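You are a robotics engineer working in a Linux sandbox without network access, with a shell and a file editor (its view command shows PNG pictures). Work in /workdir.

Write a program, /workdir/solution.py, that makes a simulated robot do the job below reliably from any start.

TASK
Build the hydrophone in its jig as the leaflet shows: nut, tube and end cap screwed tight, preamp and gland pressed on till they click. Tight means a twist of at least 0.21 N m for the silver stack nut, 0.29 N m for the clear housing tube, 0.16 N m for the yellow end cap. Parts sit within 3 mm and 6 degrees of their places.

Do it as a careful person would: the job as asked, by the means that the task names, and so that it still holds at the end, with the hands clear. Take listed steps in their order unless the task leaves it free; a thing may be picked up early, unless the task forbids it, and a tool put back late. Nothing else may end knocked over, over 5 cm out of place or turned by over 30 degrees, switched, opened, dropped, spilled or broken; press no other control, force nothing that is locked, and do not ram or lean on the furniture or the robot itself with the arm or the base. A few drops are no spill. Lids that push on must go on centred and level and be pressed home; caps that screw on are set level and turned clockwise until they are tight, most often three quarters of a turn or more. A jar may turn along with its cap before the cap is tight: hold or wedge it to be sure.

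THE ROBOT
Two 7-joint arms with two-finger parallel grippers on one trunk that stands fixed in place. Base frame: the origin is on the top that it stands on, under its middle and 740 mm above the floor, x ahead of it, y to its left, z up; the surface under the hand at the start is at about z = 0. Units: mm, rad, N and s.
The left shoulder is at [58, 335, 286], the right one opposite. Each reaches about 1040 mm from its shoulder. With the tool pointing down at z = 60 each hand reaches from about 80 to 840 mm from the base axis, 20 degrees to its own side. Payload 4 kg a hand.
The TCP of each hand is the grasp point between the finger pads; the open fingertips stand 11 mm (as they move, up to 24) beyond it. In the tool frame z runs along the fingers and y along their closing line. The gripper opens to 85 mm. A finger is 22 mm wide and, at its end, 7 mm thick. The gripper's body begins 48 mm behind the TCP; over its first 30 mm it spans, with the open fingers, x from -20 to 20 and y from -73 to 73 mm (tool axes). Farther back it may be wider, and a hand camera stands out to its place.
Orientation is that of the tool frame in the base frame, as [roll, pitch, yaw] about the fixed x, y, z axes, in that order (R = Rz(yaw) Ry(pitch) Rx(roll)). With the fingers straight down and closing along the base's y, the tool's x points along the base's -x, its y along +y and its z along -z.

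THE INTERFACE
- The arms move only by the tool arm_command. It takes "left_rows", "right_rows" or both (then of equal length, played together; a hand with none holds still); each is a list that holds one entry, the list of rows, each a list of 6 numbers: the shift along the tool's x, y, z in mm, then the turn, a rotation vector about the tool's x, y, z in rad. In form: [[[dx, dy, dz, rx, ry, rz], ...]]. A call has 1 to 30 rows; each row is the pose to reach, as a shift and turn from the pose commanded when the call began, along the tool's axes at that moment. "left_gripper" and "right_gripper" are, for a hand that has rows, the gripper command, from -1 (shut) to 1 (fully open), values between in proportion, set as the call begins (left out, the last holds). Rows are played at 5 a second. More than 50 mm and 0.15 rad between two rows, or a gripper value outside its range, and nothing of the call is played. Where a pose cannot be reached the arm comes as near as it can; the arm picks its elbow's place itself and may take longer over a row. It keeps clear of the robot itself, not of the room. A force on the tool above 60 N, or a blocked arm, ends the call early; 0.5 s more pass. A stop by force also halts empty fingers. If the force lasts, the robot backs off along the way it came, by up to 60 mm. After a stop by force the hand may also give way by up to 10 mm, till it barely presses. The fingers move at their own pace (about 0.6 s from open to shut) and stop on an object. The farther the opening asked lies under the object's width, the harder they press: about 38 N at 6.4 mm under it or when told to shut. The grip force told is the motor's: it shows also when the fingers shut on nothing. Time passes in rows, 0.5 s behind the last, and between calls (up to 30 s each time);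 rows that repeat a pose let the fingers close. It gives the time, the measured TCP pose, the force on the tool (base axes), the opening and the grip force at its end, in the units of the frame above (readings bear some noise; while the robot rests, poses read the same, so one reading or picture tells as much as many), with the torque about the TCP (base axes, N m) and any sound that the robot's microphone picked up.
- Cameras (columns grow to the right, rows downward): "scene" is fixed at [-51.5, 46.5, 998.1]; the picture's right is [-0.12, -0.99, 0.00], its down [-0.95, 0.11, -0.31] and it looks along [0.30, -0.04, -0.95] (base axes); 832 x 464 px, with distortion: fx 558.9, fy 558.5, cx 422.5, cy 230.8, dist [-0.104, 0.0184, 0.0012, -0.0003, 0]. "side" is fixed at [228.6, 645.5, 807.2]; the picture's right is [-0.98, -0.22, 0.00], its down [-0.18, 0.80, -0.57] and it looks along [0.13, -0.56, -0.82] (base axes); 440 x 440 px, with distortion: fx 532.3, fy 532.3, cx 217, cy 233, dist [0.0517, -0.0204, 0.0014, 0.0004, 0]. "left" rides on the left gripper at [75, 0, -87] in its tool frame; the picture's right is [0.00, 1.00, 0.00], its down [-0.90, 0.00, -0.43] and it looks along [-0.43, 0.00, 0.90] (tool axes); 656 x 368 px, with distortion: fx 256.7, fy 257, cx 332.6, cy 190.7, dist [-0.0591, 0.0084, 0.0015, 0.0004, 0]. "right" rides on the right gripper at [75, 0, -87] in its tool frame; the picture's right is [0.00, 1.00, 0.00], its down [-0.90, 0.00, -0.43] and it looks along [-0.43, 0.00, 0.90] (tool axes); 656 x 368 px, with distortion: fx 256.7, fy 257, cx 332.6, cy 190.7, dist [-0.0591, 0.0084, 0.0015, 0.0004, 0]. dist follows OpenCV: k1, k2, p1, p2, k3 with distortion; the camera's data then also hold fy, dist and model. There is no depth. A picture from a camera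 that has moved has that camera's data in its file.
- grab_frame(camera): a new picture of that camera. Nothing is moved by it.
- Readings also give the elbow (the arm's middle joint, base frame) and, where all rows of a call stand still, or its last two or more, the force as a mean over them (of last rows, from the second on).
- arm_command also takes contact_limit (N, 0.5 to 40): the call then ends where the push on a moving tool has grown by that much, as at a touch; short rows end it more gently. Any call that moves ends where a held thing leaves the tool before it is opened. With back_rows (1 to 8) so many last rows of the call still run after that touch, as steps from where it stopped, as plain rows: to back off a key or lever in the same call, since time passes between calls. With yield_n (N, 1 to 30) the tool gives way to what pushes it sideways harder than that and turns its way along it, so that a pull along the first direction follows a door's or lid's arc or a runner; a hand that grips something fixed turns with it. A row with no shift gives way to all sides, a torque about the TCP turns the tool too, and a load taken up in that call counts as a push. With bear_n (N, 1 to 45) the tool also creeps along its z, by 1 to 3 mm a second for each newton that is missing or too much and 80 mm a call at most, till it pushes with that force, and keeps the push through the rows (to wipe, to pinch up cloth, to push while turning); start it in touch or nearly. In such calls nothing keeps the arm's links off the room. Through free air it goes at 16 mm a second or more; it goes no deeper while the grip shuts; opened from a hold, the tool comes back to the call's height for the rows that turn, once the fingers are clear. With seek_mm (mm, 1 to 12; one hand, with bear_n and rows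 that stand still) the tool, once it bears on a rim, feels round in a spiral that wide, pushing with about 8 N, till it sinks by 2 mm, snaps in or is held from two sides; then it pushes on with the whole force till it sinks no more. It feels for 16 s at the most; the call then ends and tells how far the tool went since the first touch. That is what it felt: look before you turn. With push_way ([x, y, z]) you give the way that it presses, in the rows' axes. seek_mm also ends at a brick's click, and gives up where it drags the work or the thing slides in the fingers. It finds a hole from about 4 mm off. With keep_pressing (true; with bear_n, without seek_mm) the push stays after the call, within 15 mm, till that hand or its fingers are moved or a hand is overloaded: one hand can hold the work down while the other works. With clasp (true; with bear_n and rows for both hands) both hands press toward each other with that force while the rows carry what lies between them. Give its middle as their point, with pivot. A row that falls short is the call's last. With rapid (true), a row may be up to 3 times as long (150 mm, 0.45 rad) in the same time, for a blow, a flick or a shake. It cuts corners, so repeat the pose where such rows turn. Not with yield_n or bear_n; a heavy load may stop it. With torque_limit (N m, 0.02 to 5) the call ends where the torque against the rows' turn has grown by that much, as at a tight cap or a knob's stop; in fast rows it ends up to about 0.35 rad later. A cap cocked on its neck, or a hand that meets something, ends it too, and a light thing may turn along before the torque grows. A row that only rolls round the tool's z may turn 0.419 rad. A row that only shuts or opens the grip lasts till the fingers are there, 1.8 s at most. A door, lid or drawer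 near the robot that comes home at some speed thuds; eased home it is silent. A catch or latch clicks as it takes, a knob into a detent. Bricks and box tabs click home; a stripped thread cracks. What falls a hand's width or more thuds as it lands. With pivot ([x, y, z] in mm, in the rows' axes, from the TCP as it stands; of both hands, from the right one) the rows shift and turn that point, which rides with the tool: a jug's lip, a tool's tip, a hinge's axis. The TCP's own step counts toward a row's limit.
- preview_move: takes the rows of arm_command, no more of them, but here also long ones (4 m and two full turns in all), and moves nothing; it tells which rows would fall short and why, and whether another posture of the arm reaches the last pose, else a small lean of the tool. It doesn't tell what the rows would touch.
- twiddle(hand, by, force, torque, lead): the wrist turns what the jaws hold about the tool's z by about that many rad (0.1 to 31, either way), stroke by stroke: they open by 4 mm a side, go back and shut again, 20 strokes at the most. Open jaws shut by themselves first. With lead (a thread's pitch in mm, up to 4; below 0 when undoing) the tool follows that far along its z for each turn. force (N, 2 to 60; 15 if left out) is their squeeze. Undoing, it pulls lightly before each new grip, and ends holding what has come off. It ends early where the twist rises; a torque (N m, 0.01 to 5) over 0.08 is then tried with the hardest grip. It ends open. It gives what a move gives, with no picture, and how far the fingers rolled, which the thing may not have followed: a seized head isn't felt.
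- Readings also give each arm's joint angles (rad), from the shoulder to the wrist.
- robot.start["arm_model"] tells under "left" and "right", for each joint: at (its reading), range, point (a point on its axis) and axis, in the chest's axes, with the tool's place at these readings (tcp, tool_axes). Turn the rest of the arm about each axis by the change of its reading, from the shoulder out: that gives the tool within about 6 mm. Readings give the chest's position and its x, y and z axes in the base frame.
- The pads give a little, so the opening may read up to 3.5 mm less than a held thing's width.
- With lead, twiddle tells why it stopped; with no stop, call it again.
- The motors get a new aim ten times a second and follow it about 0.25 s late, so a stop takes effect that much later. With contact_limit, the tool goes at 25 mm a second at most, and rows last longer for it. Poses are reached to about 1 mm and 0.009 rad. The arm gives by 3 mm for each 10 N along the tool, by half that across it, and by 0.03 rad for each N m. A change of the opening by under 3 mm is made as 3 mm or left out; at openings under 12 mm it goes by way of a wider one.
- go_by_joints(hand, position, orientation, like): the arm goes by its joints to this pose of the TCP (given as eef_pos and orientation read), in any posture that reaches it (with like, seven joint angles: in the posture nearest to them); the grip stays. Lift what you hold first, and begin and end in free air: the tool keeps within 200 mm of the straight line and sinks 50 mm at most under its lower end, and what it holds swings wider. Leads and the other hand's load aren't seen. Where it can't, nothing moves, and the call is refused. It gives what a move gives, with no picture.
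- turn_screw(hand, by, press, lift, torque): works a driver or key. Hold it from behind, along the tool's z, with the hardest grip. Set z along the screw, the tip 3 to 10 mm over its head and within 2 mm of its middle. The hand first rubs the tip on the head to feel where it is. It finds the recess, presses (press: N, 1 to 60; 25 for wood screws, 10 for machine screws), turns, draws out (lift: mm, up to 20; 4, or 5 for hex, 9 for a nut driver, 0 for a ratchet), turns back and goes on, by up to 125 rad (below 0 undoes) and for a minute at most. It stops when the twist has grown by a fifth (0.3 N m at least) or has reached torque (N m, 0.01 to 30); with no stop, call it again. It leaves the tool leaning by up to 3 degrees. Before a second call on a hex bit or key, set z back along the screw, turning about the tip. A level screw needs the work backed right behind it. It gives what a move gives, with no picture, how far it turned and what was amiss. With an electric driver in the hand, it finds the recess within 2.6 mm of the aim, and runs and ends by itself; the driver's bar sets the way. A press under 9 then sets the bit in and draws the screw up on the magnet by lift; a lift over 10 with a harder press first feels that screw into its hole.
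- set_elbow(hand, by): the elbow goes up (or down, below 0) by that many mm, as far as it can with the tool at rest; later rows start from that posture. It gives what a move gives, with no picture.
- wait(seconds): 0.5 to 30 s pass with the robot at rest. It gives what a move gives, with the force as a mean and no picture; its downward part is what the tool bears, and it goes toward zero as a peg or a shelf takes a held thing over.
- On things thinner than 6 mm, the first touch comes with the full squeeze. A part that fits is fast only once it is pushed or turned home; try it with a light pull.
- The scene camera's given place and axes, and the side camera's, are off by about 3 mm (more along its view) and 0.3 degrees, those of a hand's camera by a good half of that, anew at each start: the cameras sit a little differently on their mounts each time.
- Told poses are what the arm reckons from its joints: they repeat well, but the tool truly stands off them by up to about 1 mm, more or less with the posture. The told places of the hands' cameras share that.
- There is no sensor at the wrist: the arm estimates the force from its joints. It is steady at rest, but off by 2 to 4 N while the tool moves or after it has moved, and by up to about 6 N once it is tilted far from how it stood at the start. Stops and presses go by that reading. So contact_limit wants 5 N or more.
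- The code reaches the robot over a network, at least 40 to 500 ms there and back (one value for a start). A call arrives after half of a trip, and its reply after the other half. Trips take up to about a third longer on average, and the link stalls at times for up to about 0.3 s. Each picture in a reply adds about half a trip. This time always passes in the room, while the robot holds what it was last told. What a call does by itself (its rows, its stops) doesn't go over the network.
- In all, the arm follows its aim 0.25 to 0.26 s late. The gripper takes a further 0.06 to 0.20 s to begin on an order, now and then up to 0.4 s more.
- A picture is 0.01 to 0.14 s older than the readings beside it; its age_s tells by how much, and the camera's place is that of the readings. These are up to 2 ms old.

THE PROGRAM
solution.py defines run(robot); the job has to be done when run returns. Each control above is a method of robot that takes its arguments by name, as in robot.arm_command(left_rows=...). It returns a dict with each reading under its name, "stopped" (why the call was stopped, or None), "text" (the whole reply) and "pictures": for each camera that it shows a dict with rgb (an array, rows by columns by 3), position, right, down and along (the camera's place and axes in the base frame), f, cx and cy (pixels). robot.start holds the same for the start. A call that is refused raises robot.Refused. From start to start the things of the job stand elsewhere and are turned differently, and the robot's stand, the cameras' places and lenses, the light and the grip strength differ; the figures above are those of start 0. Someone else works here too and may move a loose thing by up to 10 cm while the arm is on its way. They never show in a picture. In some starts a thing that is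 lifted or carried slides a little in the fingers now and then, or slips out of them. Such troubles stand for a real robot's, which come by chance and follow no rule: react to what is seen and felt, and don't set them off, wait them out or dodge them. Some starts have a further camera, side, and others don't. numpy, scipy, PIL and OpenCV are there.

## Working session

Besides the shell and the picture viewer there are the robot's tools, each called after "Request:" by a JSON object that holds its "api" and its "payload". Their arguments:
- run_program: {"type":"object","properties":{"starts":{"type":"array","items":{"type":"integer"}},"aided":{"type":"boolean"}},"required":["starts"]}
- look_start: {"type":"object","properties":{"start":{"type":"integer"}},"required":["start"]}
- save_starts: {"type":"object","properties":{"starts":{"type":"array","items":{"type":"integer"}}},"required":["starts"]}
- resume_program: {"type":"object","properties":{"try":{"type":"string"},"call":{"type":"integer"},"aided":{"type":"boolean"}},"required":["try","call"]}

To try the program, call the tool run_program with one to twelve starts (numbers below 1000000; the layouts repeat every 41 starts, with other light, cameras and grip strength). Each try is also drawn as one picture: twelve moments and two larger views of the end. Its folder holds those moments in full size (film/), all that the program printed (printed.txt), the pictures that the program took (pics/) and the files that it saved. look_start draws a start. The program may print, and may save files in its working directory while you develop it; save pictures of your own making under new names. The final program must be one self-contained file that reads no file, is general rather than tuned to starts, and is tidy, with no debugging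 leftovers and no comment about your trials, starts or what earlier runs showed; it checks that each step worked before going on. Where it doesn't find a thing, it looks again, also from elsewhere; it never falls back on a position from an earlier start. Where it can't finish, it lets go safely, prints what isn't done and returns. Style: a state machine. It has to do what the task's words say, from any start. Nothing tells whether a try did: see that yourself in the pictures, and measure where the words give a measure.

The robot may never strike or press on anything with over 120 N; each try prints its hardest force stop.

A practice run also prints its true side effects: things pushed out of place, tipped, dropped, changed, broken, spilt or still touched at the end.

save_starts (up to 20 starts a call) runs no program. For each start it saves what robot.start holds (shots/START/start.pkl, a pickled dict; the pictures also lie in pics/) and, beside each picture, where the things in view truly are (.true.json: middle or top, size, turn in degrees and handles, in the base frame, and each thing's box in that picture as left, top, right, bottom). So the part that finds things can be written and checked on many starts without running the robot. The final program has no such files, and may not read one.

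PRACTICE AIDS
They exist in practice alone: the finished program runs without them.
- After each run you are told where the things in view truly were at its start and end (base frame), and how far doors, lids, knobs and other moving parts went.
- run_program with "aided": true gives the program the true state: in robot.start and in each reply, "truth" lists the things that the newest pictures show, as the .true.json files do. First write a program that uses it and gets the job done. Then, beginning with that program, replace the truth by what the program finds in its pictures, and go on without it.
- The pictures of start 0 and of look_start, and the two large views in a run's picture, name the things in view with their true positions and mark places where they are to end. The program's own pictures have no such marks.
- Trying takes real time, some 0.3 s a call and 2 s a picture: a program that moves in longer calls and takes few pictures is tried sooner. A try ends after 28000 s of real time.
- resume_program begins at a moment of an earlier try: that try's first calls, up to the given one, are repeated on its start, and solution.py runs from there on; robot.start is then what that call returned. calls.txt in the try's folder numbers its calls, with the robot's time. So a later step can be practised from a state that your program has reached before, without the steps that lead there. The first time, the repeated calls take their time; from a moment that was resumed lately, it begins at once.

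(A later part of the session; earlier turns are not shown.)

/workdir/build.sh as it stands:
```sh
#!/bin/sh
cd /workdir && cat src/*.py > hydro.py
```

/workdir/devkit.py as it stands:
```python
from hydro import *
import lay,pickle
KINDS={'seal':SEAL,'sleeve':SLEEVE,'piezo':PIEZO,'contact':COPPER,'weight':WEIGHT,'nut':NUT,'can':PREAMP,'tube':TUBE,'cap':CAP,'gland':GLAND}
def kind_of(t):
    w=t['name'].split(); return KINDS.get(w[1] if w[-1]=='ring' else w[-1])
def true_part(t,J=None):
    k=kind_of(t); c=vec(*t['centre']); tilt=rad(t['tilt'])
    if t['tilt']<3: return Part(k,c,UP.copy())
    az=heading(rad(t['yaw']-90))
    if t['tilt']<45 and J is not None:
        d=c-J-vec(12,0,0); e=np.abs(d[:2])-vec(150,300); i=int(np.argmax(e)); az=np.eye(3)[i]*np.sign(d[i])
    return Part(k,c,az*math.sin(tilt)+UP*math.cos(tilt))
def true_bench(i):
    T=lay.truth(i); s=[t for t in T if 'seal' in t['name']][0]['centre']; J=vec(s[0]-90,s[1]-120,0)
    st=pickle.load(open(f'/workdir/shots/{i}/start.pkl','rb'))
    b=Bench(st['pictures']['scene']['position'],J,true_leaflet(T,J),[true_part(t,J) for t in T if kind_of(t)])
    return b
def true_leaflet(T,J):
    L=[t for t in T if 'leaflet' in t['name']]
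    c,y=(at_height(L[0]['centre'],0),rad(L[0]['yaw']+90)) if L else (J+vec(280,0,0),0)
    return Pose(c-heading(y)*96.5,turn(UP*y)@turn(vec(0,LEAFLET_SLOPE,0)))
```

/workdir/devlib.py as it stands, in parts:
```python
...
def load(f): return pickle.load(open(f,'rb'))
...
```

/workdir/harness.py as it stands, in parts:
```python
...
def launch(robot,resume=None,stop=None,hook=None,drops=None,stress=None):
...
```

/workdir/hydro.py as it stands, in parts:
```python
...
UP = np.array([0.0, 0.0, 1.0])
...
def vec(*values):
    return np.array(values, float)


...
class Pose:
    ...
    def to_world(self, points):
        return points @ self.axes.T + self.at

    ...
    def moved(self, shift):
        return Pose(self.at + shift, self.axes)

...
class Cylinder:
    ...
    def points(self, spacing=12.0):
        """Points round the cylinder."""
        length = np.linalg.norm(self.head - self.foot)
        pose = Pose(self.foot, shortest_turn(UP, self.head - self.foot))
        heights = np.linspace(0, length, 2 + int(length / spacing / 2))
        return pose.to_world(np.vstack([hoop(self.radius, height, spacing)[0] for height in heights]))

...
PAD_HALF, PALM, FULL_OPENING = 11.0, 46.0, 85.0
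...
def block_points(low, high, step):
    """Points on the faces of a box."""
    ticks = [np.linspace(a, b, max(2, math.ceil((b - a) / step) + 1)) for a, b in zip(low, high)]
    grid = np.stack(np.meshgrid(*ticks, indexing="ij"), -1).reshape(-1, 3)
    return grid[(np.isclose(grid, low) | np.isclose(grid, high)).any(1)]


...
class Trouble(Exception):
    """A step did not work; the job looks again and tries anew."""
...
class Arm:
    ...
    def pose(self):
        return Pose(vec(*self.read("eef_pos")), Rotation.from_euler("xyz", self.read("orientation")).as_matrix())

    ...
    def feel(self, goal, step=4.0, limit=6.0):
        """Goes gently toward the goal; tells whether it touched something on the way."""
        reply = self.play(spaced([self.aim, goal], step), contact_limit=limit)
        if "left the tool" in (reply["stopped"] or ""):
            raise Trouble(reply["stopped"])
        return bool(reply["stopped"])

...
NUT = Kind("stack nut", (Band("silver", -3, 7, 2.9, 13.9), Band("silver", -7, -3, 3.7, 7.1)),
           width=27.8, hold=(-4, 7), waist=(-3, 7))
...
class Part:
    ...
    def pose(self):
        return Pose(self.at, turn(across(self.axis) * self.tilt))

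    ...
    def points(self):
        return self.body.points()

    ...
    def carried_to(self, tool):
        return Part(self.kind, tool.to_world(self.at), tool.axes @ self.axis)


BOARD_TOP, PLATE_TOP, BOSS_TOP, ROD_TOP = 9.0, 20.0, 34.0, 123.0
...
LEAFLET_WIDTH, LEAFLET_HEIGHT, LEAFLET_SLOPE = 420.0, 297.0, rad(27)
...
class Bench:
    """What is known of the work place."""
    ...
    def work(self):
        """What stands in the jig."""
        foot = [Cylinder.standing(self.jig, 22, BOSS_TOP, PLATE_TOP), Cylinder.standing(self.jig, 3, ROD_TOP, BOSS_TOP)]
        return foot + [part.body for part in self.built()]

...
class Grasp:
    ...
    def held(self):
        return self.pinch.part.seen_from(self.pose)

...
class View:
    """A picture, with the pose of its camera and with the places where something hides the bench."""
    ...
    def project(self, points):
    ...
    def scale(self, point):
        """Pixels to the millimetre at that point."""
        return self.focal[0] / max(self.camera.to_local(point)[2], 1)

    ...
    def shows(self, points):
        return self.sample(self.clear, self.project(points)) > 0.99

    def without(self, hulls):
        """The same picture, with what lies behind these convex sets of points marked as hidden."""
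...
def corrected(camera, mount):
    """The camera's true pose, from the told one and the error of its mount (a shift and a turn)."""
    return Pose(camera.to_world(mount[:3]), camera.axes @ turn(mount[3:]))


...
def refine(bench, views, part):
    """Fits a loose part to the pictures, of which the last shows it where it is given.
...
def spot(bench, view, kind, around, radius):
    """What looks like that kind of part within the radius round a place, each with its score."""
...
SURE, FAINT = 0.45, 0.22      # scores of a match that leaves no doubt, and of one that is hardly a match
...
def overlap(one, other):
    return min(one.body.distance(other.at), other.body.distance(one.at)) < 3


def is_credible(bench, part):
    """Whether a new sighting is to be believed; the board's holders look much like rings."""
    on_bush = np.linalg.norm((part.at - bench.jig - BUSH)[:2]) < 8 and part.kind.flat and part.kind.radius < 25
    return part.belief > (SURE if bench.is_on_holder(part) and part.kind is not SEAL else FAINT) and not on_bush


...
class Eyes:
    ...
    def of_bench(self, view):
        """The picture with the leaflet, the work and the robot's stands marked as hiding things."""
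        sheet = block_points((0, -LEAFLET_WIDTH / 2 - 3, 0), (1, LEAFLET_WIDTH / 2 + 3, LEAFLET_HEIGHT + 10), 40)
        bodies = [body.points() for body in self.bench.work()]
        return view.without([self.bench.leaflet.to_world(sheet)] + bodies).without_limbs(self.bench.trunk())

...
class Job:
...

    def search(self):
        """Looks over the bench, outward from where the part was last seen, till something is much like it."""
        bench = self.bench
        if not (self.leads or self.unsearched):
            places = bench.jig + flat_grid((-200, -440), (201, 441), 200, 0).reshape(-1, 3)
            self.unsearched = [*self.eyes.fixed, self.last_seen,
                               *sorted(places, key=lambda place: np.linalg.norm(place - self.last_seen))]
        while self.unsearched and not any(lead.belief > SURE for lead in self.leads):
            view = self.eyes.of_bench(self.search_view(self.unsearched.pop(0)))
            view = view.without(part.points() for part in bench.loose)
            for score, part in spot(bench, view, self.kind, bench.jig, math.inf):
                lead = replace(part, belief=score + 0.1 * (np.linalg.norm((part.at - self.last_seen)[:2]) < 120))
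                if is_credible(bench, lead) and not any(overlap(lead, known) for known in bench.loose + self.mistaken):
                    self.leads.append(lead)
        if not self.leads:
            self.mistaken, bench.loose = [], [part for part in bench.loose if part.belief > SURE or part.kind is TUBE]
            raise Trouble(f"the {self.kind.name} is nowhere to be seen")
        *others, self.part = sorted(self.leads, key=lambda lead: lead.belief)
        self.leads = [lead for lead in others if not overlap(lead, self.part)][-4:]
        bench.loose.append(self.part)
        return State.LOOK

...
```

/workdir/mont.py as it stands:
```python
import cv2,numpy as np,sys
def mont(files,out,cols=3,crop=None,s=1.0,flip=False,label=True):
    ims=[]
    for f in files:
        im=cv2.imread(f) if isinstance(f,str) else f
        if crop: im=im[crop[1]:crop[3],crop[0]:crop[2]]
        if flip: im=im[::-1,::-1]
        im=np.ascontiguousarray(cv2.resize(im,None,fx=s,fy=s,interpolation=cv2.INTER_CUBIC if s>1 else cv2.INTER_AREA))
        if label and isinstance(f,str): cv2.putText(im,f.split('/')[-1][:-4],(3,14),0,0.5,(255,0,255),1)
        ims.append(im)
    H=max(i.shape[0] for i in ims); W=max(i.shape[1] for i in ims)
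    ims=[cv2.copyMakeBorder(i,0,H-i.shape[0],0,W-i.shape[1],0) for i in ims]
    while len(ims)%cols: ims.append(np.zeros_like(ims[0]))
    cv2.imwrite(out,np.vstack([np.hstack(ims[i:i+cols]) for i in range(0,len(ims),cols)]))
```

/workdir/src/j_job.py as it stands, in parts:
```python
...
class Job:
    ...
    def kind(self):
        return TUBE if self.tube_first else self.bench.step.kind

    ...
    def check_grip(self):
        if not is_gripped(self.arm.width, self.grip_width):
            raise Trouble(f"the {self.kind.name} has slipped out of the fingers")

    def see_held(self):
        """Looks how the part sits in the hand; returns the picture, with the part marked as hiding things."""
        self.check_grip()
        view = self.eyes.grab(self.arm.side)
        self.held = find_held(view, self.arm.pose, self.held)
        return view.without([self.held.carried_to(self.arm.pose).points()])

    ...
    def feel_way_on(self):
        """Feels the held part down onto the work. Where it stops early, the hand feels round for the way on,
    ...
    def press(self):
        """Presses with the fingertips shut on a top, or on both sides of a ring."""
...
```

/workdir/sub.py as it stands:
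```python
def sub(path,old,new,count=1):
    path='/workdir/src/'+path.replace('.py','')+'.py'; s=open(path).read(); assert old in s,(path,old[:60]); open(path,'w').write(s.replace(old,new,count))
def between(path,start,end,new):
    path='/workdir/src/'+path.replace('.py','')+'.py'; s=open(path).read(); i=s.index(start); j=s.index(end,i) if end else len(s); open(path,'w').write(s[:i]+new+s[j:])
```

```bash
cd /workdir && python - <<'E'
from sub import *
between('j_job','''    def feel_way_on(self):''','''    # ---- making it fast''','''    def feel_way_on(self):
        """Feels the held part down onto the work. Where it stops early, the hand looks whether it has only slid
        in the fingers, and else feels round for the way on."""
        arm, step = self.arm, self.bench.step

        def height():
            self.check_grip()
            return self.held.carried_to(arm.pose).at[2]

        lowest = step.rest - 4
        if step.kind.slants == (0,):
            lowest = max(lowest, height() - arm.pose.at[2] + ROD_TOP - PALM + 4)
        for _ in range(4):
            touched = arm.feel(arm.aim.moved(UP * (lowest - height())), 2)
            if height() < step.rest + 3 or not touched:
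                return
            self.see_held()
            if height() < step.rest + 3:
                return
            if step.kind.wall:
                break
            arm.press(7, 1, seek_mm=3)
            if height() < max(lowest, step.rest) + 3:
                return
        raise Trouble(f"the {step.kind.name} does not go on")

''')
E
./build.sh; grep -n "def between" -A8 sub.py; sed -n '/def feel_way_on/,/def over_work/p' src/j_job.py; cat src/f_sight.py
```

```text
3:def between(path,start,end,new):
4-    path='/workdir/src/'+path.replace('.py','')+'.py'; s=open(path).read(); i=s.index(start); j=s.index(end,i) if end else len(s); open(path,'w').write(s[:i]+new+s[j:])
    def feel_way_on(self):
        """Feels the held part down onto the work. Where it stops early, the hand looks whether it has only slid
        in the fingers, and else feels round for the way on."""
        arm, step = self.arm, self.bench.step

        def height():
            self.check_grip()
            return self.held.carried_to(arm.pose).at[2]

        lowest = step.rest - 4
        if step.kind.slants == (0,):
            lowest = max(lowest, height() - arm.pose.at[2] + ROD_TOP - PALM + 4)
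        for _ in range(4):
            touched = arm.feel(arm.aim.moved(UP * (lowest - height())), 2)
            if height() < step.rest + 3 or not touched:
                return
            self.see_held()
            if height() < step.rest + 3:
                return
            if step.kind.wall:
                break
            arm.press(7, 1, seek_mm=3)
            if height() < max(lowest, step.rest) + 3:
                return
        raise Trouble(f"the {step.kind.name} does not go on")

    # ---- making it fast

    def over_work(self, height):
# ---------------------------------------------------------------- pictures, and shapes in them

@dataclass(frozen=True)
class Paint:
    """A range of colours. Hue (degrees) and depth are polar coordinates of (log R/G, log B/G)."""
    hue: tuple = (-360, 360)
    depth: tuple = (-1, 9)
    light: tuple = (-99, 999)
    glares: float = 0.0     # how well a pixel that is washed out to white fits it
    pales: float = 0.0      # how much of its depth a sheen takes away
    gain: float = 1.0       # makes up for the edges that do not show between dark faces


PAINTS = {"board": Paint((-180, -140), (0.22, 0.6), (30, 999)),
          "red": Paint((-27, 12), (0.35, 9)),
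          "blue": Paint((105, 172), (0.3, 9)),
          "green": Paint((-172, -115), (0.6, 9), glares=0.6, pales=0.2),
          "yellow": Paint((-102, -72), (0.65, 9), glares=0.6),
          "brass": Paint((-118, -64), (0.55, 1.25), glares=0.6),
          "gilt": Paint((-118, -60), (0.35, 9), glares=0.6, pales=0.2),
          "copper": Paint((-66, -28), (0.52, 9), glares=0.6),
          "cream": Paint((-150, -65), (0.06, 0.33), (55, 999), glares=0.85),
          "silver": Paint(depth=(-1, 0.14), light=(60, 999), glares=0.6),
          "paper": Paint(depth=(-1, 0.22), light=(60, 999), glares=0.6),
          "clear": Paint(depth=(-1, 0.32), light=(66, 999)),
          "dark": Paint(depth=(-1, 0.3), light=(-99, 100), gain=1.3),
          "black": Paint(depth=(-1, 0.35), light=(-99, 72), gain=1.4)}
BOARD_COLOUR = vec(80, 120, 103)


def within(values, limits, softness):
    return np.clip(np.minimum(values - limits[0], limits[1] - values) / softness + 0.5, 0, 1)


def is_green(colours):
    return (colours[..., 1] > 1.15 * colours[..., 0] + 2) & (colours[..., 1] > 0.97 * colours[..., 2])


def flat_grid(low, high, cell, z):
    return np.stack(np.meshgrid(*(np.arange(a, b, cell) for a, b in zip(low[:2], high[:2])), [z]), -1)[:, :, 0]


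def joined(pairs):
    return [np.concatenate(column) for column in zip(*pairs)]


class Shape:
    """What a camera sees of a round thing, or of a flat one with corners, in the thing's own frame.
    The bands of `screens` belong to other things that may hide it."""
    CELL = 0.25

    def __init__(self, bands=(), corners=(), screens=()):
        self.bands = bands
        section = np.array([c for band in bands for c in band.corners()] + [(np.hypot(*c[:2]), c[2]) for c in corners])
        self.size = math.hypot(2 * section[:, 0].max(), np.ptp(section[:, 1]))
        self.spacing = math.sqrt(self.size) / 2.4
        joints = Counter((corner, band.paint) for band in bands for corner in band.corners())
        circles = [hoop(r, h, self.spacing) for r, h in {c for (c, _), count in joints.items() if count == 1} if r]
        self.creases = joined([(points, np.cross(UP, outward)) for points, outward in circles]
                              + [stroke(a, b, self.spacing) for a, b in zip(corners, corners[1:] + corners[:1])])
        outlines = np.array([band.corners() for band in bands + screens]).reshape(-1, 4, 2)
        self.origin = outlines.min((0, 1), initial=0) - 1
        solid = np.zeros(((outlines.max((0, 1), initial=0) - self.origin) / self.CELL + 5).astype(int)[::-1], np.uint8)
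        for outline in outlines:
            cv2.fillPoly(solid, [np.round((outline - self.origin) / self.CELL).astype(int)], 1)
        self.solid = cv2.erode(solid, np.ones((3, 3), np.uint8)).astype(bool)

    @cached_property
    def skin(self):
        """Points on the faces, with their normals and paints."""
        patches = []
        for band in self.bands:
            for share in (0.3, 0.7):
                for height, outer, normal in ((band.low, band.outer, -UP), (band.high, band.outer - band.taper, UP)):
                    points, outward = hoop(band.inner + share * (outer - band.inner), height, 2 * self.spacing)
                    patches.append((points, 0 * outward + normal, [band.paint] * len(points)))
                points, outward = hoop(band.outer - share * band.taper, band.low + share * (band.high - band.low),
                                       2 * self.spacing * min(1, 12 / (band.high - band.low)))
                patches.append((points, outward, [band.paint] * len(points)))
        return joined(patches)

    def exposed(self, points, eye):
        """Which of the points the thing itself does not hide."""
        steps = np.r_[0.7, 1.5, np.arange(2.5, np.hypot(*self.solid.shape * vec(1, 2)) * self.CELL, 1.8)]
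        probes = points[:, None] + unit(eye - points)[:, None] * steps[:, None]
        cells = (np.stack([np.hypot(probes[..., 0], probes[..., 1]), probes[..., 2]], -1) - self.origin) / self.CELL
        column, row = (np.clip(cells[..., i] + 0.5, 0, self.solid.shape[1 - i] - 1).astype(int) for i in (0, 1))
        return ~self.solid[row, column].any(1)

    def edges(self, eye):
        """Points on the creases and flanks that show from the eye, and the edge's direction at each."""
        lines = [self.creases]
        for band in self.bands:
            share = (eye[2] - band.low) / (band.high - band.low)
            cosine = (band.outer - share * band.taper) / max(np.hypot(*eye[:2]), 1e-3)
            for side in (1, -1) if abs(cosine) < 1 else ():
                outward = heading(bearing(eye) + side * math.acos(cosine))
                lines.append(stroke(*(r * outward + UP * h for r, h in band.corners()[1:3]), self.spacing))
        points, directions = joined(lines)
        shown = self.exposed(points, eye) & (np.abs((unit(eye - points) * directions).sum(1)) < 0.93)
        return points[shown], directions[shown]

    def faces(self, eye, up):
        """Points on the faces that show from the eye, and their paints. Silver that does not face up
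        mirrors the bench, and is left out."""
        points, normals, paints = self.skin
        shown = ((unit(eye - points) * normals).sum(1) > 0.35) & ((paints != "silver") | (normals @ up > 0.6))
        shown[shown] = self.exposed(points[shown], eye)
        return points[shown], paints[shown]


@cache
def shape_of(kind):
    return Shape(kind.bands)


class Picture:
    """The colours and edges in a camera's picture."""

    def __init__(self, rgb, white):
        self.rgb = cv2.GaussianBlur((rgb * white).astype(np.float32), (0, 0), 0.5)
        self.glare = rgb[..., 1] > 215

    @lru_cache(maxsize=4)
    def colours(self):
        """The hue, the depth and the lightness of each pixel."""
        red, green, blue = cv2.split(np.log(self.rgb + 8))
        return np.degrees(np.arctan2(blue - green, red - green)), np.hypot(red - green, blue - green), self.rgb.max(2)

    @lru_cache(maxsize=12)
    def paint(self, name):
        """How well each pixel matches that paint, from 0 to 1."""
        paint, (hue, depth, light) = PAINTS[name], self.colours()
        depth = depth + paint.pales * within(light, (150, 999), 30)
        likeness = within(hue, paint.hue, 10) * within(depth, paint.depth, 0.12) * within(light, paint.light, 30)
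        return np.maximum(likeness, self.glare * np.float32(paint.glares))

    @lru_cache(maxsize=10)
    def grain(self, coarseness):
        """The edges at that coarseness, as complex numbers at twice the angle of their normals; 1 long if distinct."""
        soft = cv2.GaussianBlur(self.rgb, (0, 0), 0.6 * coarseness)
        gain = coarseness / 4 / (cv2.transform(soft, np.full((3, 3), 1 / 3)) + 30)
        gx, gy = (cv2.Sobel(soft, cv2.CV_32F, 1 - i, i) * gain for i in (0, 1))
        xx, yy, xy = (cv2.transform(a * b, np.ones((1, 3))) for a, b in ((gx, gx), (gy, gy), (gx, gy)))
        strength = cv2.dilate(xx + yy, np.ones((2 * coarseness + 1,) * 2, np.uint8))
        return ((xx - yy + 2j * xy) / (strength + 0.008)).astype(np.complex64)


class View:
    """A picture, with the pose of its camera and with the places where something hides the bench."""

    def __init__(self, frame, camera, white):
        self.camera = camera
        self.focal = vec(frame["f"], frame.get("fy", frame["f"]))
        self.middle = vec(frame["cx"], frame["cy"]) - 0.5
        self.lens = vec(*frame.get("dist", [0] * 5))
        self.picture = Picture(frame["rgb"], white)
        self.clear = np.zeros(self.picture.glare.shape, np.float32)
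        self.clear[3:-3, 3:-3] = 1

    def project(self, points):
        local = self.camera.to_local(points)
        flat = local[..., :2] / np.maximum(local[..., 2:], 1)
        square = (flat ** 2).sum(-1, keepdims=True)
        k1, k2, p1, p2, k3 = self.lens
        held = np.minimum(square, 2.6)
        skew = 2 * flat * (flat @ vec(p2, p1))[..., None] + square * vec(p2, p1)
        return (flat * (1 + held * (k1 + held * (k2 + held * k3))) + skew * (square < 2.6)) * self.focal + self.middle

    def ray(self, pixels):
        flat = cv2.undistortPoints((pixels - self.middle).reshape(-1, 1, 2) / self.focal, np.eye(3), self.lens)
        return unit(np.insert(flat.reshape(pixels.shape), 2, 1, -1) @ self.camera.axes.T)

    def point_at(self, pixel, z):
        """Where the pixel's ray comes to that height."""
        ray = self.ray(pixel)
        return self.camera.at + ray * (z - self.camera.at[2]) / min(ray[2], -1e-3)

    def scale(self, point):
        """Pixels to the millimetre at that point."""
        return self.focal[0] / max(self.camera.to_local(point)[2], 1)

    @staticmethod
    def sample(layer, pixels):
        pixels = np.clip(pixels, -9, 9999).astype(np.float32)
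        values = cv2.remap(layer, pixels.reshape(len(pixels), -1, 2), None, cv2.INTER_LINEAR)
        return values.reshape(pixels.shape[:-1] + layer.shape[2:])

    def shows(self, points):
        return self.sample(self.clear, self.project(points)) > 0.99

    def without(self, hulls):
        """The same picture, with what lies behind these convex sets of points marked as hidden."""
        view = copy(self)
        view.clear = self.clear.copy()
        for points in hulls:
            points = points[self.camera.to_local(points)[:, 2] > 5]
            if len(points):
                corners = np.clip(self.project(points), -5000, 5000).astype(np.int32)
                cv2.fillConvexPoly(view.clear, cv2.convexHull(corners), 0)
        return view

    def without_limbs(self, limbs):
        """The same for long bodies, which may reach past the camera."""
        height, width = self.clear.shape
        rays = self.ray(flat_grid((1.5, 1.5), (width, height), 4, 0)[..., :2])
        free = np.ones(rays.shape[:2], np.float32)
        for limb in limbs:
            balls = np.linspace(limb.foot, limb.head, 24) - self.camera.at
            tangents = np.sqrt(np.maximum((balls ** 2).sum(1) - limb.radius ** 2, 0))
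            free *= ((rays @ balls.T <= tangents) | (tangents < limb.radius)).all(-1)
        view = copy(self)
        view.clear = self.clear * cv2.resize(free, (width, height), interpolation=cv2.INTER_NEAREST)
        return view

    def balance(self, board):
        """The gains that would give these points of the board its own colour."""
        colours = self.sample(self.picture.rgb, self.project(board[self.shows(board)]))
        gains = BOARD_COLOUR / np.median(colours[is_green(colours)], 0)
        return gains / gains[1]

    def outline(self, shape, pose):
        """The shape's edges in the picture: points in space, their pixels and their normals there."""
        points, directions = shape.edges(pose.to_local(self.camera.at))
        points = pose.to_world(points)
        pixels = self.project(points)
        along = unit(self.project(points + 0.2 * directions @ pose.axes.T) - pixels)
        return points, pixels, along[:, ::-1] * vec(1, -1)

    def edge_offsets(self, pixels, normals, reach):
        """How far along each normal the nearest edge lies, and how distinct that edge is."""
        ticks = np.arange(-reach - 1, reach + 1.1, 0.5)
        probes = pixels[:, None] + ticks[:, None] * normals[:, None]
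        along = (normals[:, ::-1] * vec(1, -1))[:, None]
        colours = sum(self.sample(self.picture.rgb, probes + side * along) for side in (-0.8, 0, 0.8)) / 3
        slopes = np.linalg.norm(colours[:, 2:] - colours[:, :-2], axis=2)
        before, peak, after = slopes[:, :-2], slopes[:, 1:-1], slopes[:, 2:]
        merits = np.sqrt(peak) * ((peak >= before) & (peak > after)) * np.exp(-(ticks[2:-2] / reach) ** 2)
        best = (np.arange(len(pixels)), merits.argmax(1))
        nudge = 0.25 * (after - before)[best] / np.maximum((2 * peak - before - after)[best], 1e-3)
        contrast = peak[best] / (colours.mean((1, 2)) + 30)
        return ticks[2:-2][best[1]] + nudge, np.clip(contrast / 0.08 - 0.25, 0, 1) * (merits[best] > 0)


def match(view, shape, pose, reach=0, coarseness=1, painted=True):
    """Slides the shape over the picture; gives its best score and the pixel where its middle then lies."""
    ticks = np.arange(-round(reach / coarseness), round(reach / coarseness) + 1) * coarseness
    height, width = view.clear.shape

    def share(layer, pixels, weights, doubt):
        columns, rows = (np.clip(np.round(pixels[:, i]).astype(int) + ticks[:, None], 0, size - 1)
                         for i, size in enumerate((width, height)))
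        cells = rows[:, None] * width + columns
        clear = view.clear.take(cells)
        total = ((layer.take(cells) * clear) @ weights.astype(layer.dtype)).real.clip(0)
        return (total + doubt / 2) / (np.maximum(clear.sum(2), 0.75 * len(pixels)) + doubt)

    _, pixels, normals = view.outline(shape, pose)
    scores = share(view.picture.grain(coarseness), pixels, (normals @ [1, -1j]) ** 2, 0)
    if painted:
        scores *= PAINTS[shape.bands[0].paint].gain
        points, paints = shape.faces(pose.to_local(view.camera.at), pose.axes[2])
        for paint in set(paints):
            chosen = paints == paint
            pixels = view.project(pose.to_world(points[chosen]))
            scores *= share(view.picture.paint(paint), pixels, np.ones(len(pixels)), 1) ** math.sqrt(chosen.mean())
    row, column = np.unravel_index(scores.argmax(), scores.shape)
    return scores[row, column], view.project(pose.at) + ticks[[column, row]]


def fit(views, shape, pose, spread, expected=None, frame=np.eye(3), reaches=(3, 2, 1.5, 1.5)):
    """Draws the shape onto the edges in the pictures. It is expected near a pose, within the spread:
    three shifts and three turns along the frame's axes."""
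    expected = expected or pose
    for reach in reaches:
        slopes, offsets, weights = [np.zeros((0, 6))], [[]], [[]]
        for view in views:
            points, pixels, normals = view.outline(shape, pose)
            offset, distinct = view.edge_offsets(pixels, normals, reach)
            moves = np.concatenate([frame.T[:, None] + 0 * points, np.cross(frame.T[:, None], points - pose.at) / 50])
            slopes.append(((view.project(points + moves) - pixels) * normals).sum(2).T * vec(1, 1, 1, 50, 50, 50))
            offsets.append(offset)
            weights.append(distinct * view.shows(points) * 80 / len(points))
        slopes, offsets, weights = (np.concatenate(column) for column in (slopes, offsets, weights))
        drift = np.r_[(pose.at - expected.at) @ frame, rotvec_of(pose.axes @ expected.axes.T) @ frame]
        step = np.zeros(6)
        for tolerance in (reach / 2, reach / 3, reach / 4):
            trusted = slopes.T * weights / (1 + ((offsets - slopes @ step) / tolerance) ** 2) ** 2
            step = np.linalg.solve(trusted @ slopes + np.diag(spread ** -2), trusted @ offsets - drift / spread ** 2)
        pose = Pose(pose.at + frame @ step[:3], turn(frame @ step[3:]) @ pose.axes)
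    return pose
```

```bash
cd /workdir && grep -vE "ELBOW" runs/036_start102/log.txt | tail -42 | cut -c1-170; ls runs/036_start102/pics | grep png | tail -40 | tr '\n' ' '; cat runs/036_start102/pics/$(ls runs/036_start102/pics | grep json | tail -1)
```

```text
[187 326]     take_stock seal  0.67; cable 0.40
[187 326] TROUBLE the stack nut is not where it was seen
[187 326] RECOVER 0 l cpu 57
[187 326] CHOOSE 0 l cpu 57
[187 326] SEARCH 0 l cpu 57
[253 418] LOOK 0 r cpu 70
[258 430]       set_elbow {'by': 47.08886146579391} p [289.6, 193.6, 122.9] F [-0.2, 0.2, -1.0] Mz 0.0 w 85.2 q7 0.213 | 
[262 432]     take_stock piezo 0.66; piezo 0.62; piezo 0.62; piezo 0.62; sleev 0.61
[262 432] TROUBLE the stack nut is not where it was seen
[262 432] RECOVER 0 r cpu 74
[262 432] CHOOSE 0 r cpu 74
[262 432] SEARCH 0 r cpu 74
[328 536] LOOK 0 r cpu 91
[338 551]     take_stock 
[338 551] TROUBLE the stack nut is not where it was seen
[338 551] RECOVER 0 l cpu 93
[338 551] CHOOSE 0 l cpu 93
[338 551] SEARCH 0 l cpu 93
[338 551] LOOK 0 l cpu 93
[348 569]     take_stock 
[348 569] TROUBLE the stack nut is not where it was seen
[348 569] RECOVER 0 l cpu 97
[348 569] CHOOSE 0 l cpu 97
[348 569] SEARCH 0 l cpu 97
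[370 614]       set_elbow {'by': 70.96213459609896} p [132.0, -72.7, 150.8] F [-0.3, 0.7, 0.4] Mz 0.12 w 85.2 q7 1.796 | 
[416 676] LOOK 0 r cpu 112
[424 685]     take_stock sleev 0.66; piezo 0.60; piezo 0.59; piezo 0.57; piezo 0.57
[424 685] TROUBLE the stack nut is not where it was seen
[424 685] RECOVER 0 l cpu 115
[425 688] CHOOSE 0 l cpu 115
[425 688] SEARCH 0 l cpu 115
[425 688] LOOK 0 l cpu 115
[432 703]       set_elbow {'by': 78.26823155223383} p [203.3, 199.8, 114.9] F [-0.2, 0.2, 0.4] Mz 0.01 w 85.2 q7 1.094 | 
[436 705]     take_stock sleev 0.66; piezo 0.60; piezo 0.59
[436 705] TROUBLE the stack nut is not where it was seen
[436 705] RECOVER 0 r cpu 118
[436 705] CHOOSE 0 r cpu 118
[436 705] SEARCH 0 r cpu 118
[436 705] LOOK 0 r cpu 118
[446 724]     take_stock 
[446 724] TROUBLE the stack nut is not where it was seen
[446 724] RECOVER 0 l cpu 119
321_right.png 324_right.png 330_left.png 334_left.png 339_right.png 342_right.png 347_left.png 350_left.png 353_left.png 359_right.png 362_right.png 365_right.png 372_left.png 375_left.png 381_left.png 386_left.png 390_scene.png 391_side.png 394_right.png 397_right.png 402_left.png 410_right.png 413_right.png 416_right.png 422_left.png 425_left.png 431_right.png 434_right.png 439_left.png 442_left.png 445_left.png 450_right.png 453_right.png 456_right.png 462_left.png 465_left.png 474_right.png 477_right.png 485_left.png 488_left.png {"position": [217.1, 514.0, 177.4], "right": [0.4987, -0.8668, -0.0062], "down": [-0.6071, -0.3543, 0.7112], "along": [-0.6187, -0.3509, -0.703], "f": 256.7, "cx": 332.6, "cy": 190.7, "fy": 257.0, "dist": [-0.0591, 0.0084, 0.0015, 0.0004, 0], "model": "radial", "age_s": 0.022}
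```

```bash
cd /workdir && export OMP_NUM_THREADS=1 && cat > t/gap.py <<'E'
import sys,glob,json,pickle
from harness import *
from mont import mont
run='036_start102'
f=open(f'runs/{run}/states.pkl','rb'); sts=[]
while True:
    try: sts.append(pickle.load(f))
    except EOFError: break
st=sts[-1]; bench=Bench(st['bench']['mast_top']); bench.__dict__.update(st['bench']); ey=st['eyes']
print(bench.jig,bench.leaflet.at)
nut=Part(NUT,vec(483,-14,7),UP); ims=[]
for j in sorted(glob.glob(f'runs/{run}/pics/*.json'))[-60:]:
    cam=j.split('_')[-1][:-5]; pic=json.load(open(j)); pic['rgb']=cv2.imread(j[:-5]+'.png')[...,::-1]
    told=Pose(vec(*pic["position"]), np.column_stack([pic[w] for w in ("right","down","along")]))
    v=View(pic,corrected(told,ey['mounts'].get(cam,np.zeros(6))),ey['whites'].get(cam,1))
    if v.shows(nut.points()).mean()<.9: continue
    out=[]
    for low in (0,25):
        sheet=block_points((0,-213,low),(1,213,307),40)
        w=v.without([bench.leaflet.to_world(sheet)])
        r=[(round(s,2),p.at.round(),round(math.degrees(p.tilt))) for s,p in spot(bench,w,NUT,bench.jig,math.inf) if np.linalg.norm(p.at-nut.at)<30]
        out.append((round(w.shows(nut.points()).mean(),2),r,round(refine(bench,[w],nut)[0],2)))
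    print(j[-14:],round(v.scale(nut.at),2),out)
    x,y=v.project(nut.at).astype(int); im=cv2.copyMakeBorder(pic['rgb'][...,::-1].copy(),40,40,40,40,0)[y:y+80,x:x+80]; ims.append(im)
mont(ims,'v/a.png',cols=6,s=2.5)
E
python - < t/gap.py
```

```text
[304.69524039 -39.93925781   0.        ] [491.69524039 -37.43925781   0.        ]
241_right.json 1.04 [(np.float64(0.65), [(np.float32(0.46), array([478., -11.,  11.]), 29)], np.float32(0.32)), (np.float64(1.0), [(np.float32(0.56), array([478., -11.,  11.]), 31), (np.float32(0.31), array([498., -21.,  14.]), 86)], np.float32(0.34))]
/254_left.json 0.93 [(np.float64(0.7), [(np.float32(0.4), array([483., -14.,  11.]), 27)], np.float32(0.35)), (np.float64(0.95), [(np.float32(0.39), array([483., -14.,  11.]), 28)], np.float32(0.27))]
262_right.json 0.77 [(np.float64(0.7), [(np.float32(0.21), array([485., -16.,  12.]), 24), (np.float32(0.3), array([484., -21.,  14.]), 91)], np.float32(0.21)), (np.float64(1.0), [(np.float32(0.25), array([486., -24.,  14.]), 92), (np.float32(0.23), array([482., -15.,  12.]), 23)], np.float32(0.16))]
/268_left.json 0.69 [(np.float64(0.4), [], np.float32(0.0)), (np.float64(1.0), [], np.float32(0.0))]
/274_left.json 0.69 [(np.float64(0.7), [], np.float32(0.02)), (np.float64(0.95), [(np.float32(0.4), array([485.,   1.,  12.]), 30)], np.float32(0.01))]
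286_right.json 0.7 [(np.float64(0.6), [], np.float32(0.0)), (np.float64(1.0), [], np.float32(0.0))]
292_right.json 0.84 [(np.float64(0.4), [], np.float32(0.0)), (np.float64(1.0), [], np.float32(0.0))]
295_right.json 0.77 [(np.float64(0.25), [], np.float32(0.0)), (np.float64(1.0), [], np.float32(0.01))]
299_scene.json 0.41 [(np.float64(0.6), [(np.float32(0.54), array([481., -13.,  12.]), 22)], np.float32(0.29)), (np.float64(1.0), [(np.float32(0.59), array([481., -13.,  12.]), 22)], np.float32(0.48))]
/300_side.json 0.36 [(np.float64(0.6), [], np.float32(0.01)), (np.float64(1.0), [], np.float32(0.0))]
303_right.json 1.16 [(np.float64(0.45), [], np.float32(0.08)), (np.float64(1.0), [(np.float32(0.54), array([482., -15.,  11.]), 28)], np.float32(0.31))]
306_right.json 1.03 [(np.float64(0.4), [], np.float32(0.0)), (np.float64(1.0), [(np.float32(0.47), array([482., -16.,  11.]), 29)], np.float32(0.23))]
/311_left.json 0.96 [(np.float64(0.4), [], np.float32(0.05)), (np.float64(1.0), [(np.float32(0.53), array([482., -16.,  14.]), 92)], np.float32(0.35))]
321_right.json 1.04 [(np.float64(0.65), [(np.float32(0.5), array([479., -11.,  12.]), 27)], np.float32(0.38)), (np.float64(1.0), [(np.float32(0.58), array([478., -10.,  11.]), 32), (np.float32(0.34), array([498., -21.,  14.]), 86)], np.float32(0.37))]
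/334_left.json 0.92 [(np.float64(0.7), [(np.float32(0.43), array([483., -13.,  11.]), 28)], np.float32(0.38)), (np.float64(0.95), [(np.float32(0.4), array([483., -13.,  12.]), 27)], np.float32(0.31))]
342_right.json 0.77 [(np.float64(0.7), [(np.float32(0.15), array([488., -13.,  12.]), 23), (np.float32(0.27), array([483., -21.,  14.]), 93)], np.float32(0.21)), (np.float64(1.0), [(np.float32(0.23), array([483., -21.,  14.]), 92), (np.float32(0.22), array([482., -15.,  12.]), 26), (np.float32(0.21), array([485., -21.,  14.]), 90)], np.float32(0.2))]
/347_left.json 0.69 [(np.float64(0.4), [], np.float32(0.0)), (np.float64(1.0), [], np.float32(0.0))]
/353_left.json 0.69 [(np.float64(0.7), [], np.float32(0.01)), (np.float64(0.95), [], np.float32(0.01))]
365_right.json 0.7 [(np.float64(0.6), [], np.float32(0.0)), (np.float64(1.0), [], np.float32(0.0))]
390_scene.json 0.41 [(np.float64(0.6), [(np.float32(0.57), array([481., -13.,  12.]), 22)], np.float32(0.31)), (np.float64(1.0), [(np.float32(0.61), array([477., -13.,  21.]), 22)], np.float32(0.5))]
/391_side.json 0.36 [(np.float64(0.6), [], np.float32(0.01)), (np.float64(1.0), [], np.float32(0.0))]
394_right.json 1.16 [(np.float64(0.45), [], np.float32(0.07)), (np.float64(1.0), [(np.float32(0.57), array([482., -15.,  11.]), 29)], np.float32(0.33))]
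397_right.json 1.02 [(np.float64(0.3), [], np.float32(0.01)), (np.float64(1.0), [(np.float32(0.47), array([482., -16.,  12.]), 29)], np.float32(0.24))]
/402_left.json 0.96 [(np.float64(0.4), [], np.float32(0.05)), (np.float64(1.0), [(np.float32(0.53), array([482., -16.,  14.]), 93)], np.float32(0.36))]
413_right.json 1.04 [(np.float64(0.65), [(np.float32(0.51), array([478., -10.,  11.]), 30)], np.float32(0.36)), (np.float64(1.0), [(np.float32(0.58), array([478., -10.,  11.]), 32), (np.float32(0.3), array([498., -21.,  14.]), 87)], np.float32(0.35))]
/425_left.json 0.92 [(np.float64(0.7), [(np.float32(0.36), array([481., -13.,  12.]), 21)], np.float32(0.31)), (np.float64(0.95), [(np.float32(0.38), array([482., -12.,  12.]), 23)], np.float32(0.34))]
434_right.json 0.77 [(np.float64(0.7), [(np.float32(0.22), array([481., -16.,  12.]), 26), (np.float32(0.31), array([486., -20.,  14.]), 91)], np.float32(0.21)), (np.float64(1.0), [(np.float32(0.23), array([484., -17.,   7.]), 0), (np.float32(0.21), array([481., -16.,  12.]), 25), (np.float32(0.26), array([486., -20.,  14.]), 92)], np.float32(0.23))]
/439_left.json 0.69 [(np.float64(0.4), [], np.float32(0.0)), (np.float64(1.0), [], np.float32(0.0))]
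/445_left.json 0.69 [(np.float64(0.7), [], np.float32(0.02)), (np.float64(0.95), [], np.float32(0.02))]
456_right.json 0.7 [(np.float64(0.6), [], np.float32(0.0)), (np.float64(1.0), [], np.float32(0.0))]
/462_left.json 0.85 [(np.float64(0.4), [], np.float32(0.0)), (np.float64(1.0), [], np.float32(0.0))]
```

View /workdir/v/a.png

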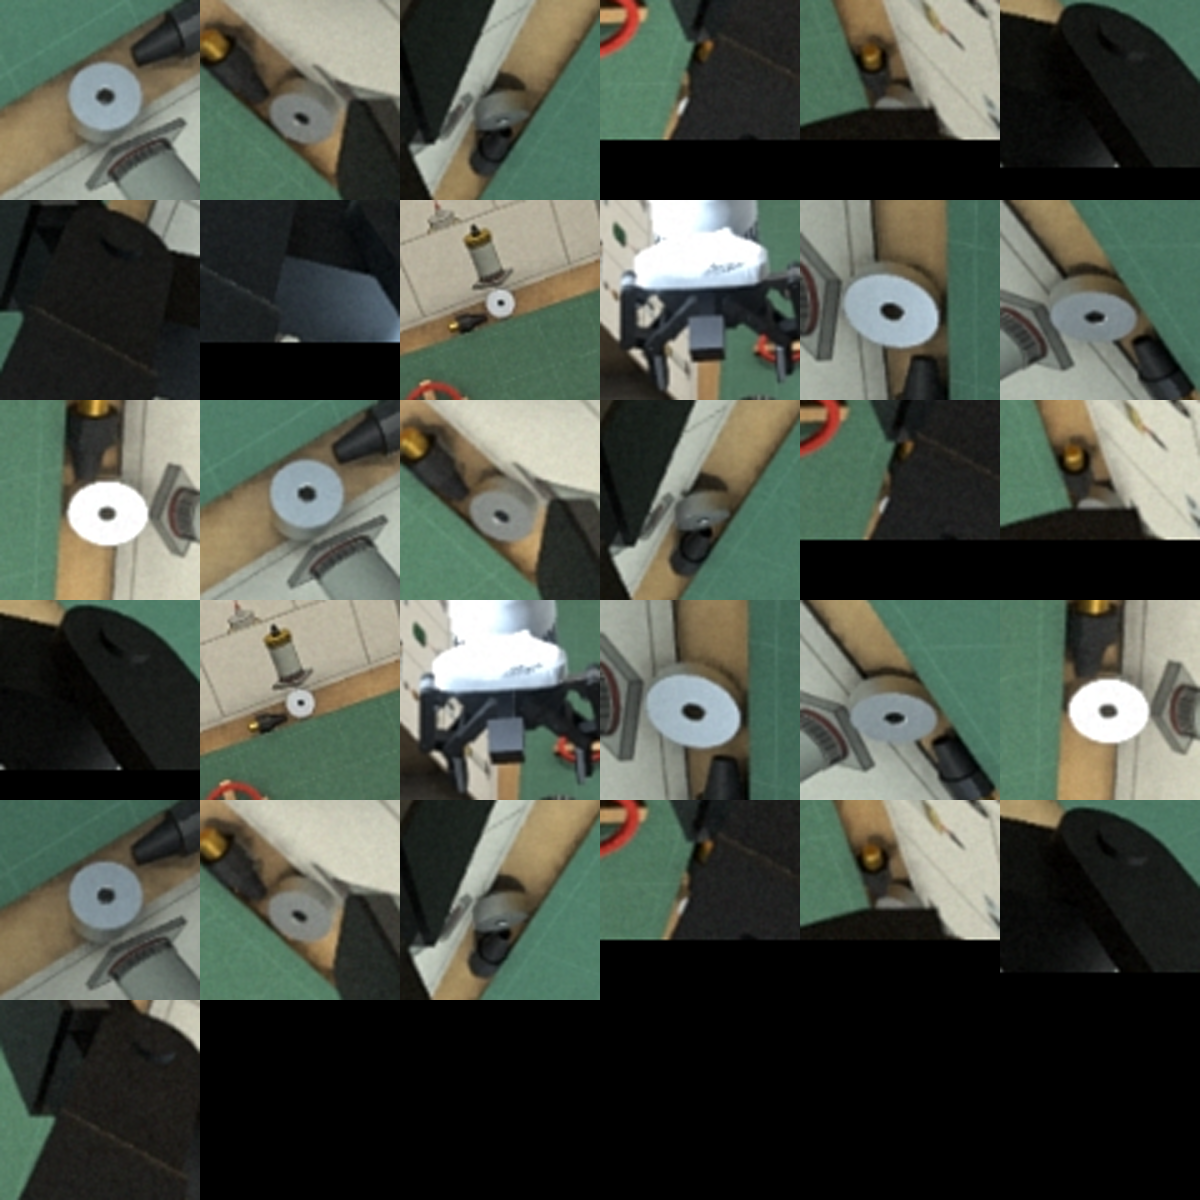

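```bash
cd /workdir && export OMP_NUM_THREADS=1 && python - <<'E'
import pickle
from harness import *
f=open('runs/036_start102/states.pkl','rb'); sts=[]
while True:
    try: sts.append(pickle.load(f))
    except EOFError: break
for st in sts[-32:]:
    if st['state'] in('SEARCH','LOOK'):
        j=st['job']
        print(st['n'],st['state'],[(p.kind.name[:5],p.at.round(),round(float(p.belief),2)) for p in st['bench']['loose'] if p.at[0]>455 and abs(p.at[1])<80], '| part',None if j['part'] is None else (j['part'].at.round(),round(float(j['part'].belief),2)),'mist',[p.at.round() for p in j['mistaken']])
E
grep -n "INJECT" runs/036_start102/log.txt | tail -1
```

```text
177 SEARCH [] | part (array([305., -39., 157.]), 1.0) mist []
181 LOOK [('stack', array([481., -13.,  12.]), 0.53)] | part (array([481., -13.,  12.]), 0.53) mist []
187 SEARCH [('cable', array([474.,  23.,  10.]), 0.4)] | part (array([481., -13.,  12.]), 0.53) mist [array([481., -13.,  12.])]
253 LOOK [('cable', array([474.,  23.,  10.]), 0.4)] | part (array([221., 231.,  20.]), 0.33) mist [array([481., -13.,  12.])]
262 SEARCH [('cable', array([474.,  23.,  10.]), 0.4)] | part (array([221., 231.,  20.]), 0.33) mist [array([481., -13.,  12.]), array([221., 231.,  20.])]
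328 LOOK [('cable', array([474.,  23.,  10.]), 0.4)] | part (array([-117.,  250.,   12.]), 0.28) mist [array([481., -13.,  12.]), array([221., 231.,  20.])]
338 SEARCH [('cable', array([474.,  23.,  10.]), 0.4)] | part (array([-117.,  250.,   12.]), 0.28) mist [array([481., -13.,  12.]), array([221., 231.,  20.]), array([-117.,  250.,   12.])]
338 LOOK [('cable', array([474.,  23.,  10.]), 0.4)] | part (array([ -4., 310.,  14.]), 0.25) mist [array([481., -13.,  12.]), array([221., 231.,  20.]), array([-117.,  250.,   12.])]
348 SEARCH [('cable', array([474.,  23.,  10.]), 0.4)] | part (array([ -4., 310.,  14.]), 0.25) mist [array([481., -13.,  12.]), array([221., 231.,  20.]), array([-117.,  250.,   12.]), array([ -4., 310.,  14.])]
416 LOOK [('cable', array([474.,  23.,  10.]), 0.4)] | part (array([243., 219.,  21.]), 0.38) mist [array([481., -13.,  12.]), array([221., 231.,  20.]), array([-117.,  250.,   12.]), array([ -4., 310.,  14.])]
425 SEARCH [('cable', array([474.,  23.,  10.]), 0.4)] | part (array([243., 219.,  21.]), 0.38) mist [array([481., -13.,  12.]), array([221., 231.,  20.]), array([-117.,  250.,   12.]), array([ -4., 310.,  14.]), array([243., 219.,  21.])]
425 LOOK [('cable', array([474.,  23.,  10.]), 0.4)] | part (array([205., 278.,  12.]), 0.29) mist [array([481., -13.,  12.]), array([221., 231.,  20.]), array([-117.,  250.,   12.]), array([ -4., 310.,  14.]), array([243., 219.,  21.])]
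436 SEARCH [('cable', array([474.,  23.,  10.]), 0.4)] | part (array([205., 278.,  12.]), 0.29) mist [array([481., -13.,  12.]), array([221., 231.,  20.]), array([-117.,  250.,   12.]), array([ -4., 310.,  14.]), array([243., 219.,  21.]), array([205., 278.,  12.])]
436 LOOK [('cable', array([474.,  23.,  10.]), 0.4)] | part (array([ 96., 524.,  12.]), 0.26) mist [array([481., -13.,  12.]), array([221., 231.,  20.]), array([-117.,  250.,   12.]), array([ -4., 310.,  14.]), array([243., 219.,  21.]), array([205., 278.,  12.])]
60:[165 290] INJECT stack nut carry [304. -39. 176.] after troubles 1
```

```bash
cd /workdir && python - <<'E'
from sub import *
sub('g_eyes','''        """The picture with the leaflet, the work and the robot's stands marked as hiding things."""
        sheet = block_points((0, -LEAFLET_WIDTH / 2 - 3, 0), (1,''','''        """The picture with the leaflet's drawings, the work and the robot's stands marked as hiding things."""
        sheet = block_points((0, -LEAFLET_WIDTH / 2 - 3, 16), (1,''')
sub('j_job','''                if is_credible(bench, lead) and not any(overlap(lead, known) for known in bench.loose + self.mistaken):
                    self.leads.append(lead)
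''','''                if self.is_worth_a_look(lead):
                    self.leads.append(lead)
''')
sub('j_job','''    def search(self):
''','''    def is_worth_a_look(self, lead):
        """A lead that was not borne out gets a second look only if it is a clear one."""
        return (is_credible(self.bench, lead) and not any(overlap(lead, known) for known in self.bench.loose)
                and sum(overlap(lead, mistake) for mistake in self.mistaken) <= (lead.belief > SURE))

    def search(self):
''')
E
./build.sh; rm -rf t/slots t/slots2; mkdir t/slots t/slots2; cat > solution.py <<'E'
import sys,time
sys.path.insert(0,'/workdir')
from harness import launch,slot,work_drops
T0=time.time()
def run(robot):
    launch(robot,resume=('036_start102',177),stress=['nut'],stop=lambda job,name: job.troubles>=9 or name=='FIT' or time.time()-T0>1500)
E
```

```text
Traceback (most recent call last):
  File "<stdin>", line 2, in <module>
  File "/workdir/sub.py", line 2, in sub
    path='/workdir/src/'+path.replace('.py','')+'.py'; s=open(path).read(); assert old in s,(path,old[:60]); open(path,'w').write(s.replace(old,new,count))
                                                                                   ^^^^^^^^
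AssertionError: ('/workdir/src/g_eyes.py', '        """The picture with the leaflet, the work and the ro')
```

Request:
{"api": "resume_program", "payload": {"try": "036_start102", "call": 177, "aided": true}}

```text
start 102: the program ran to its end; ended at 647 s after 211 calls; force stops 0; side effects: none; picture: runs/040_start102/film.png
truly, at the start (base frame, mm): red seal ring middle [395.0, 80.0, 20.0], turned -88.0 degrees; blue insulating sleeve middle [226.0, 257.0, 32.0], turned 47.0 degrees; cream piezo ring middle [310.0, 130.0, 21.0], turned -94.0 degrees; copper contact ring middle [235.0, -145.0, 20.0], turned -85.0 degrees; cream piezo ring middle [310.0, 200.0, 21.0], turned -89.0 degrees; copper contact ring middle [235.0, -215.0, 20.0], turned -89.0 degrees; cream piezo ring middle [235.0, 130.0, 21.0], turned -89.0 degrees; copper contact ring middle [310.0, -145.0, 20.0], turned -90.0 degrees; cream piezo ring middle [235.0, 200.0, 21.0], turned -94.0 degrees; brass tail weight middle [173.0, -332.0, 16.0], turned -149.0 degrees; silver stack nut middle [271.0, -265.0, 16.0], turned -16.0 degrees; green preamp can middle [174.0, -265.0, 18.0], turned 120.0 degrees; clear housing tube middle [417.0, 265.0, 35.0], turned 88.0 degrees; yellow end cap middle [373.0, -358.0, 16.0], turned 77.0 degrees; black cable gland middle [439.0, -6.0, 19.0], turned -124.0 degrees; hydrophone leaflet middle [589.0, -36.0, 133.0], turned -88.0 degrees
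truly, at the end (base frame, mm): red seal ring middle [395.0, 80.0, 20.0], turned -88.0 degrees; blue insulating sleeve middle [226.0, 257.0, 32.0], turned 47.0 degrees; cream piezo ring middle [310.0, 130.0, 21.0], turned -94.0 degrees; copper contact ring middle [235.0, -145.0, 20.0], turned -85.0 degrees; cream piezo ring middle [310.0, 200.0, 21.0], turned -89.0 degrees; copper contact ring middle [235.0, -215.0, 20.0], turned -89.0 degrees; cream piezo ring middle [235.0, 130.0, 21.0], turned -89.0 degrees; copper contact ring middle [310.0, -145.0, 20.0], turned -90.0 degrees; cream piezo ring middle [235.0, 200.0, 21.0], turned -94.0 degrees; brass tail weight middle [173.0, -332.0, 16.0], turned -149.0 degrees; silver stack nut middle [483.0, -14.0, 10.0], turned 77.0 degrees; green preamp can middle [174.0, -265.0, 18.0], turned 120.0 degrees; clear housing tube middle [422.0, 265.0, 35.0], turned 42.0 degrees; yellow end cap middle [373.0, -358.0, 16.0], turned 77.0 degrees; black cable gland middle [475.0, 23.0, 9.0], turned 177.0 degrees; orange kit case middle [278.0, 320.0, -205.0], turned -89.0 degrees
stress stack nut
PICK: no hand gets at the stack nut
LOOK: the stack nut is not where it was seen
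LOOK: the stack nut is not where it was seen
LOOK: the stack nut is not where it was seen
LOOK: the stack nut is not where it was seen
LOOK: the stack nut is not where it was seen
LOOK: the stack nut is not where it was seen
Not done: stack nut, seal ring, sleeve, piezo ring, contact ring, piezo ring, contact ring, piezo ring, contact ring, piezo ring, tail weight, preamp, housing tube, end cap, cable gland.
sim 647 real 243 cpu 49 MB 248
```

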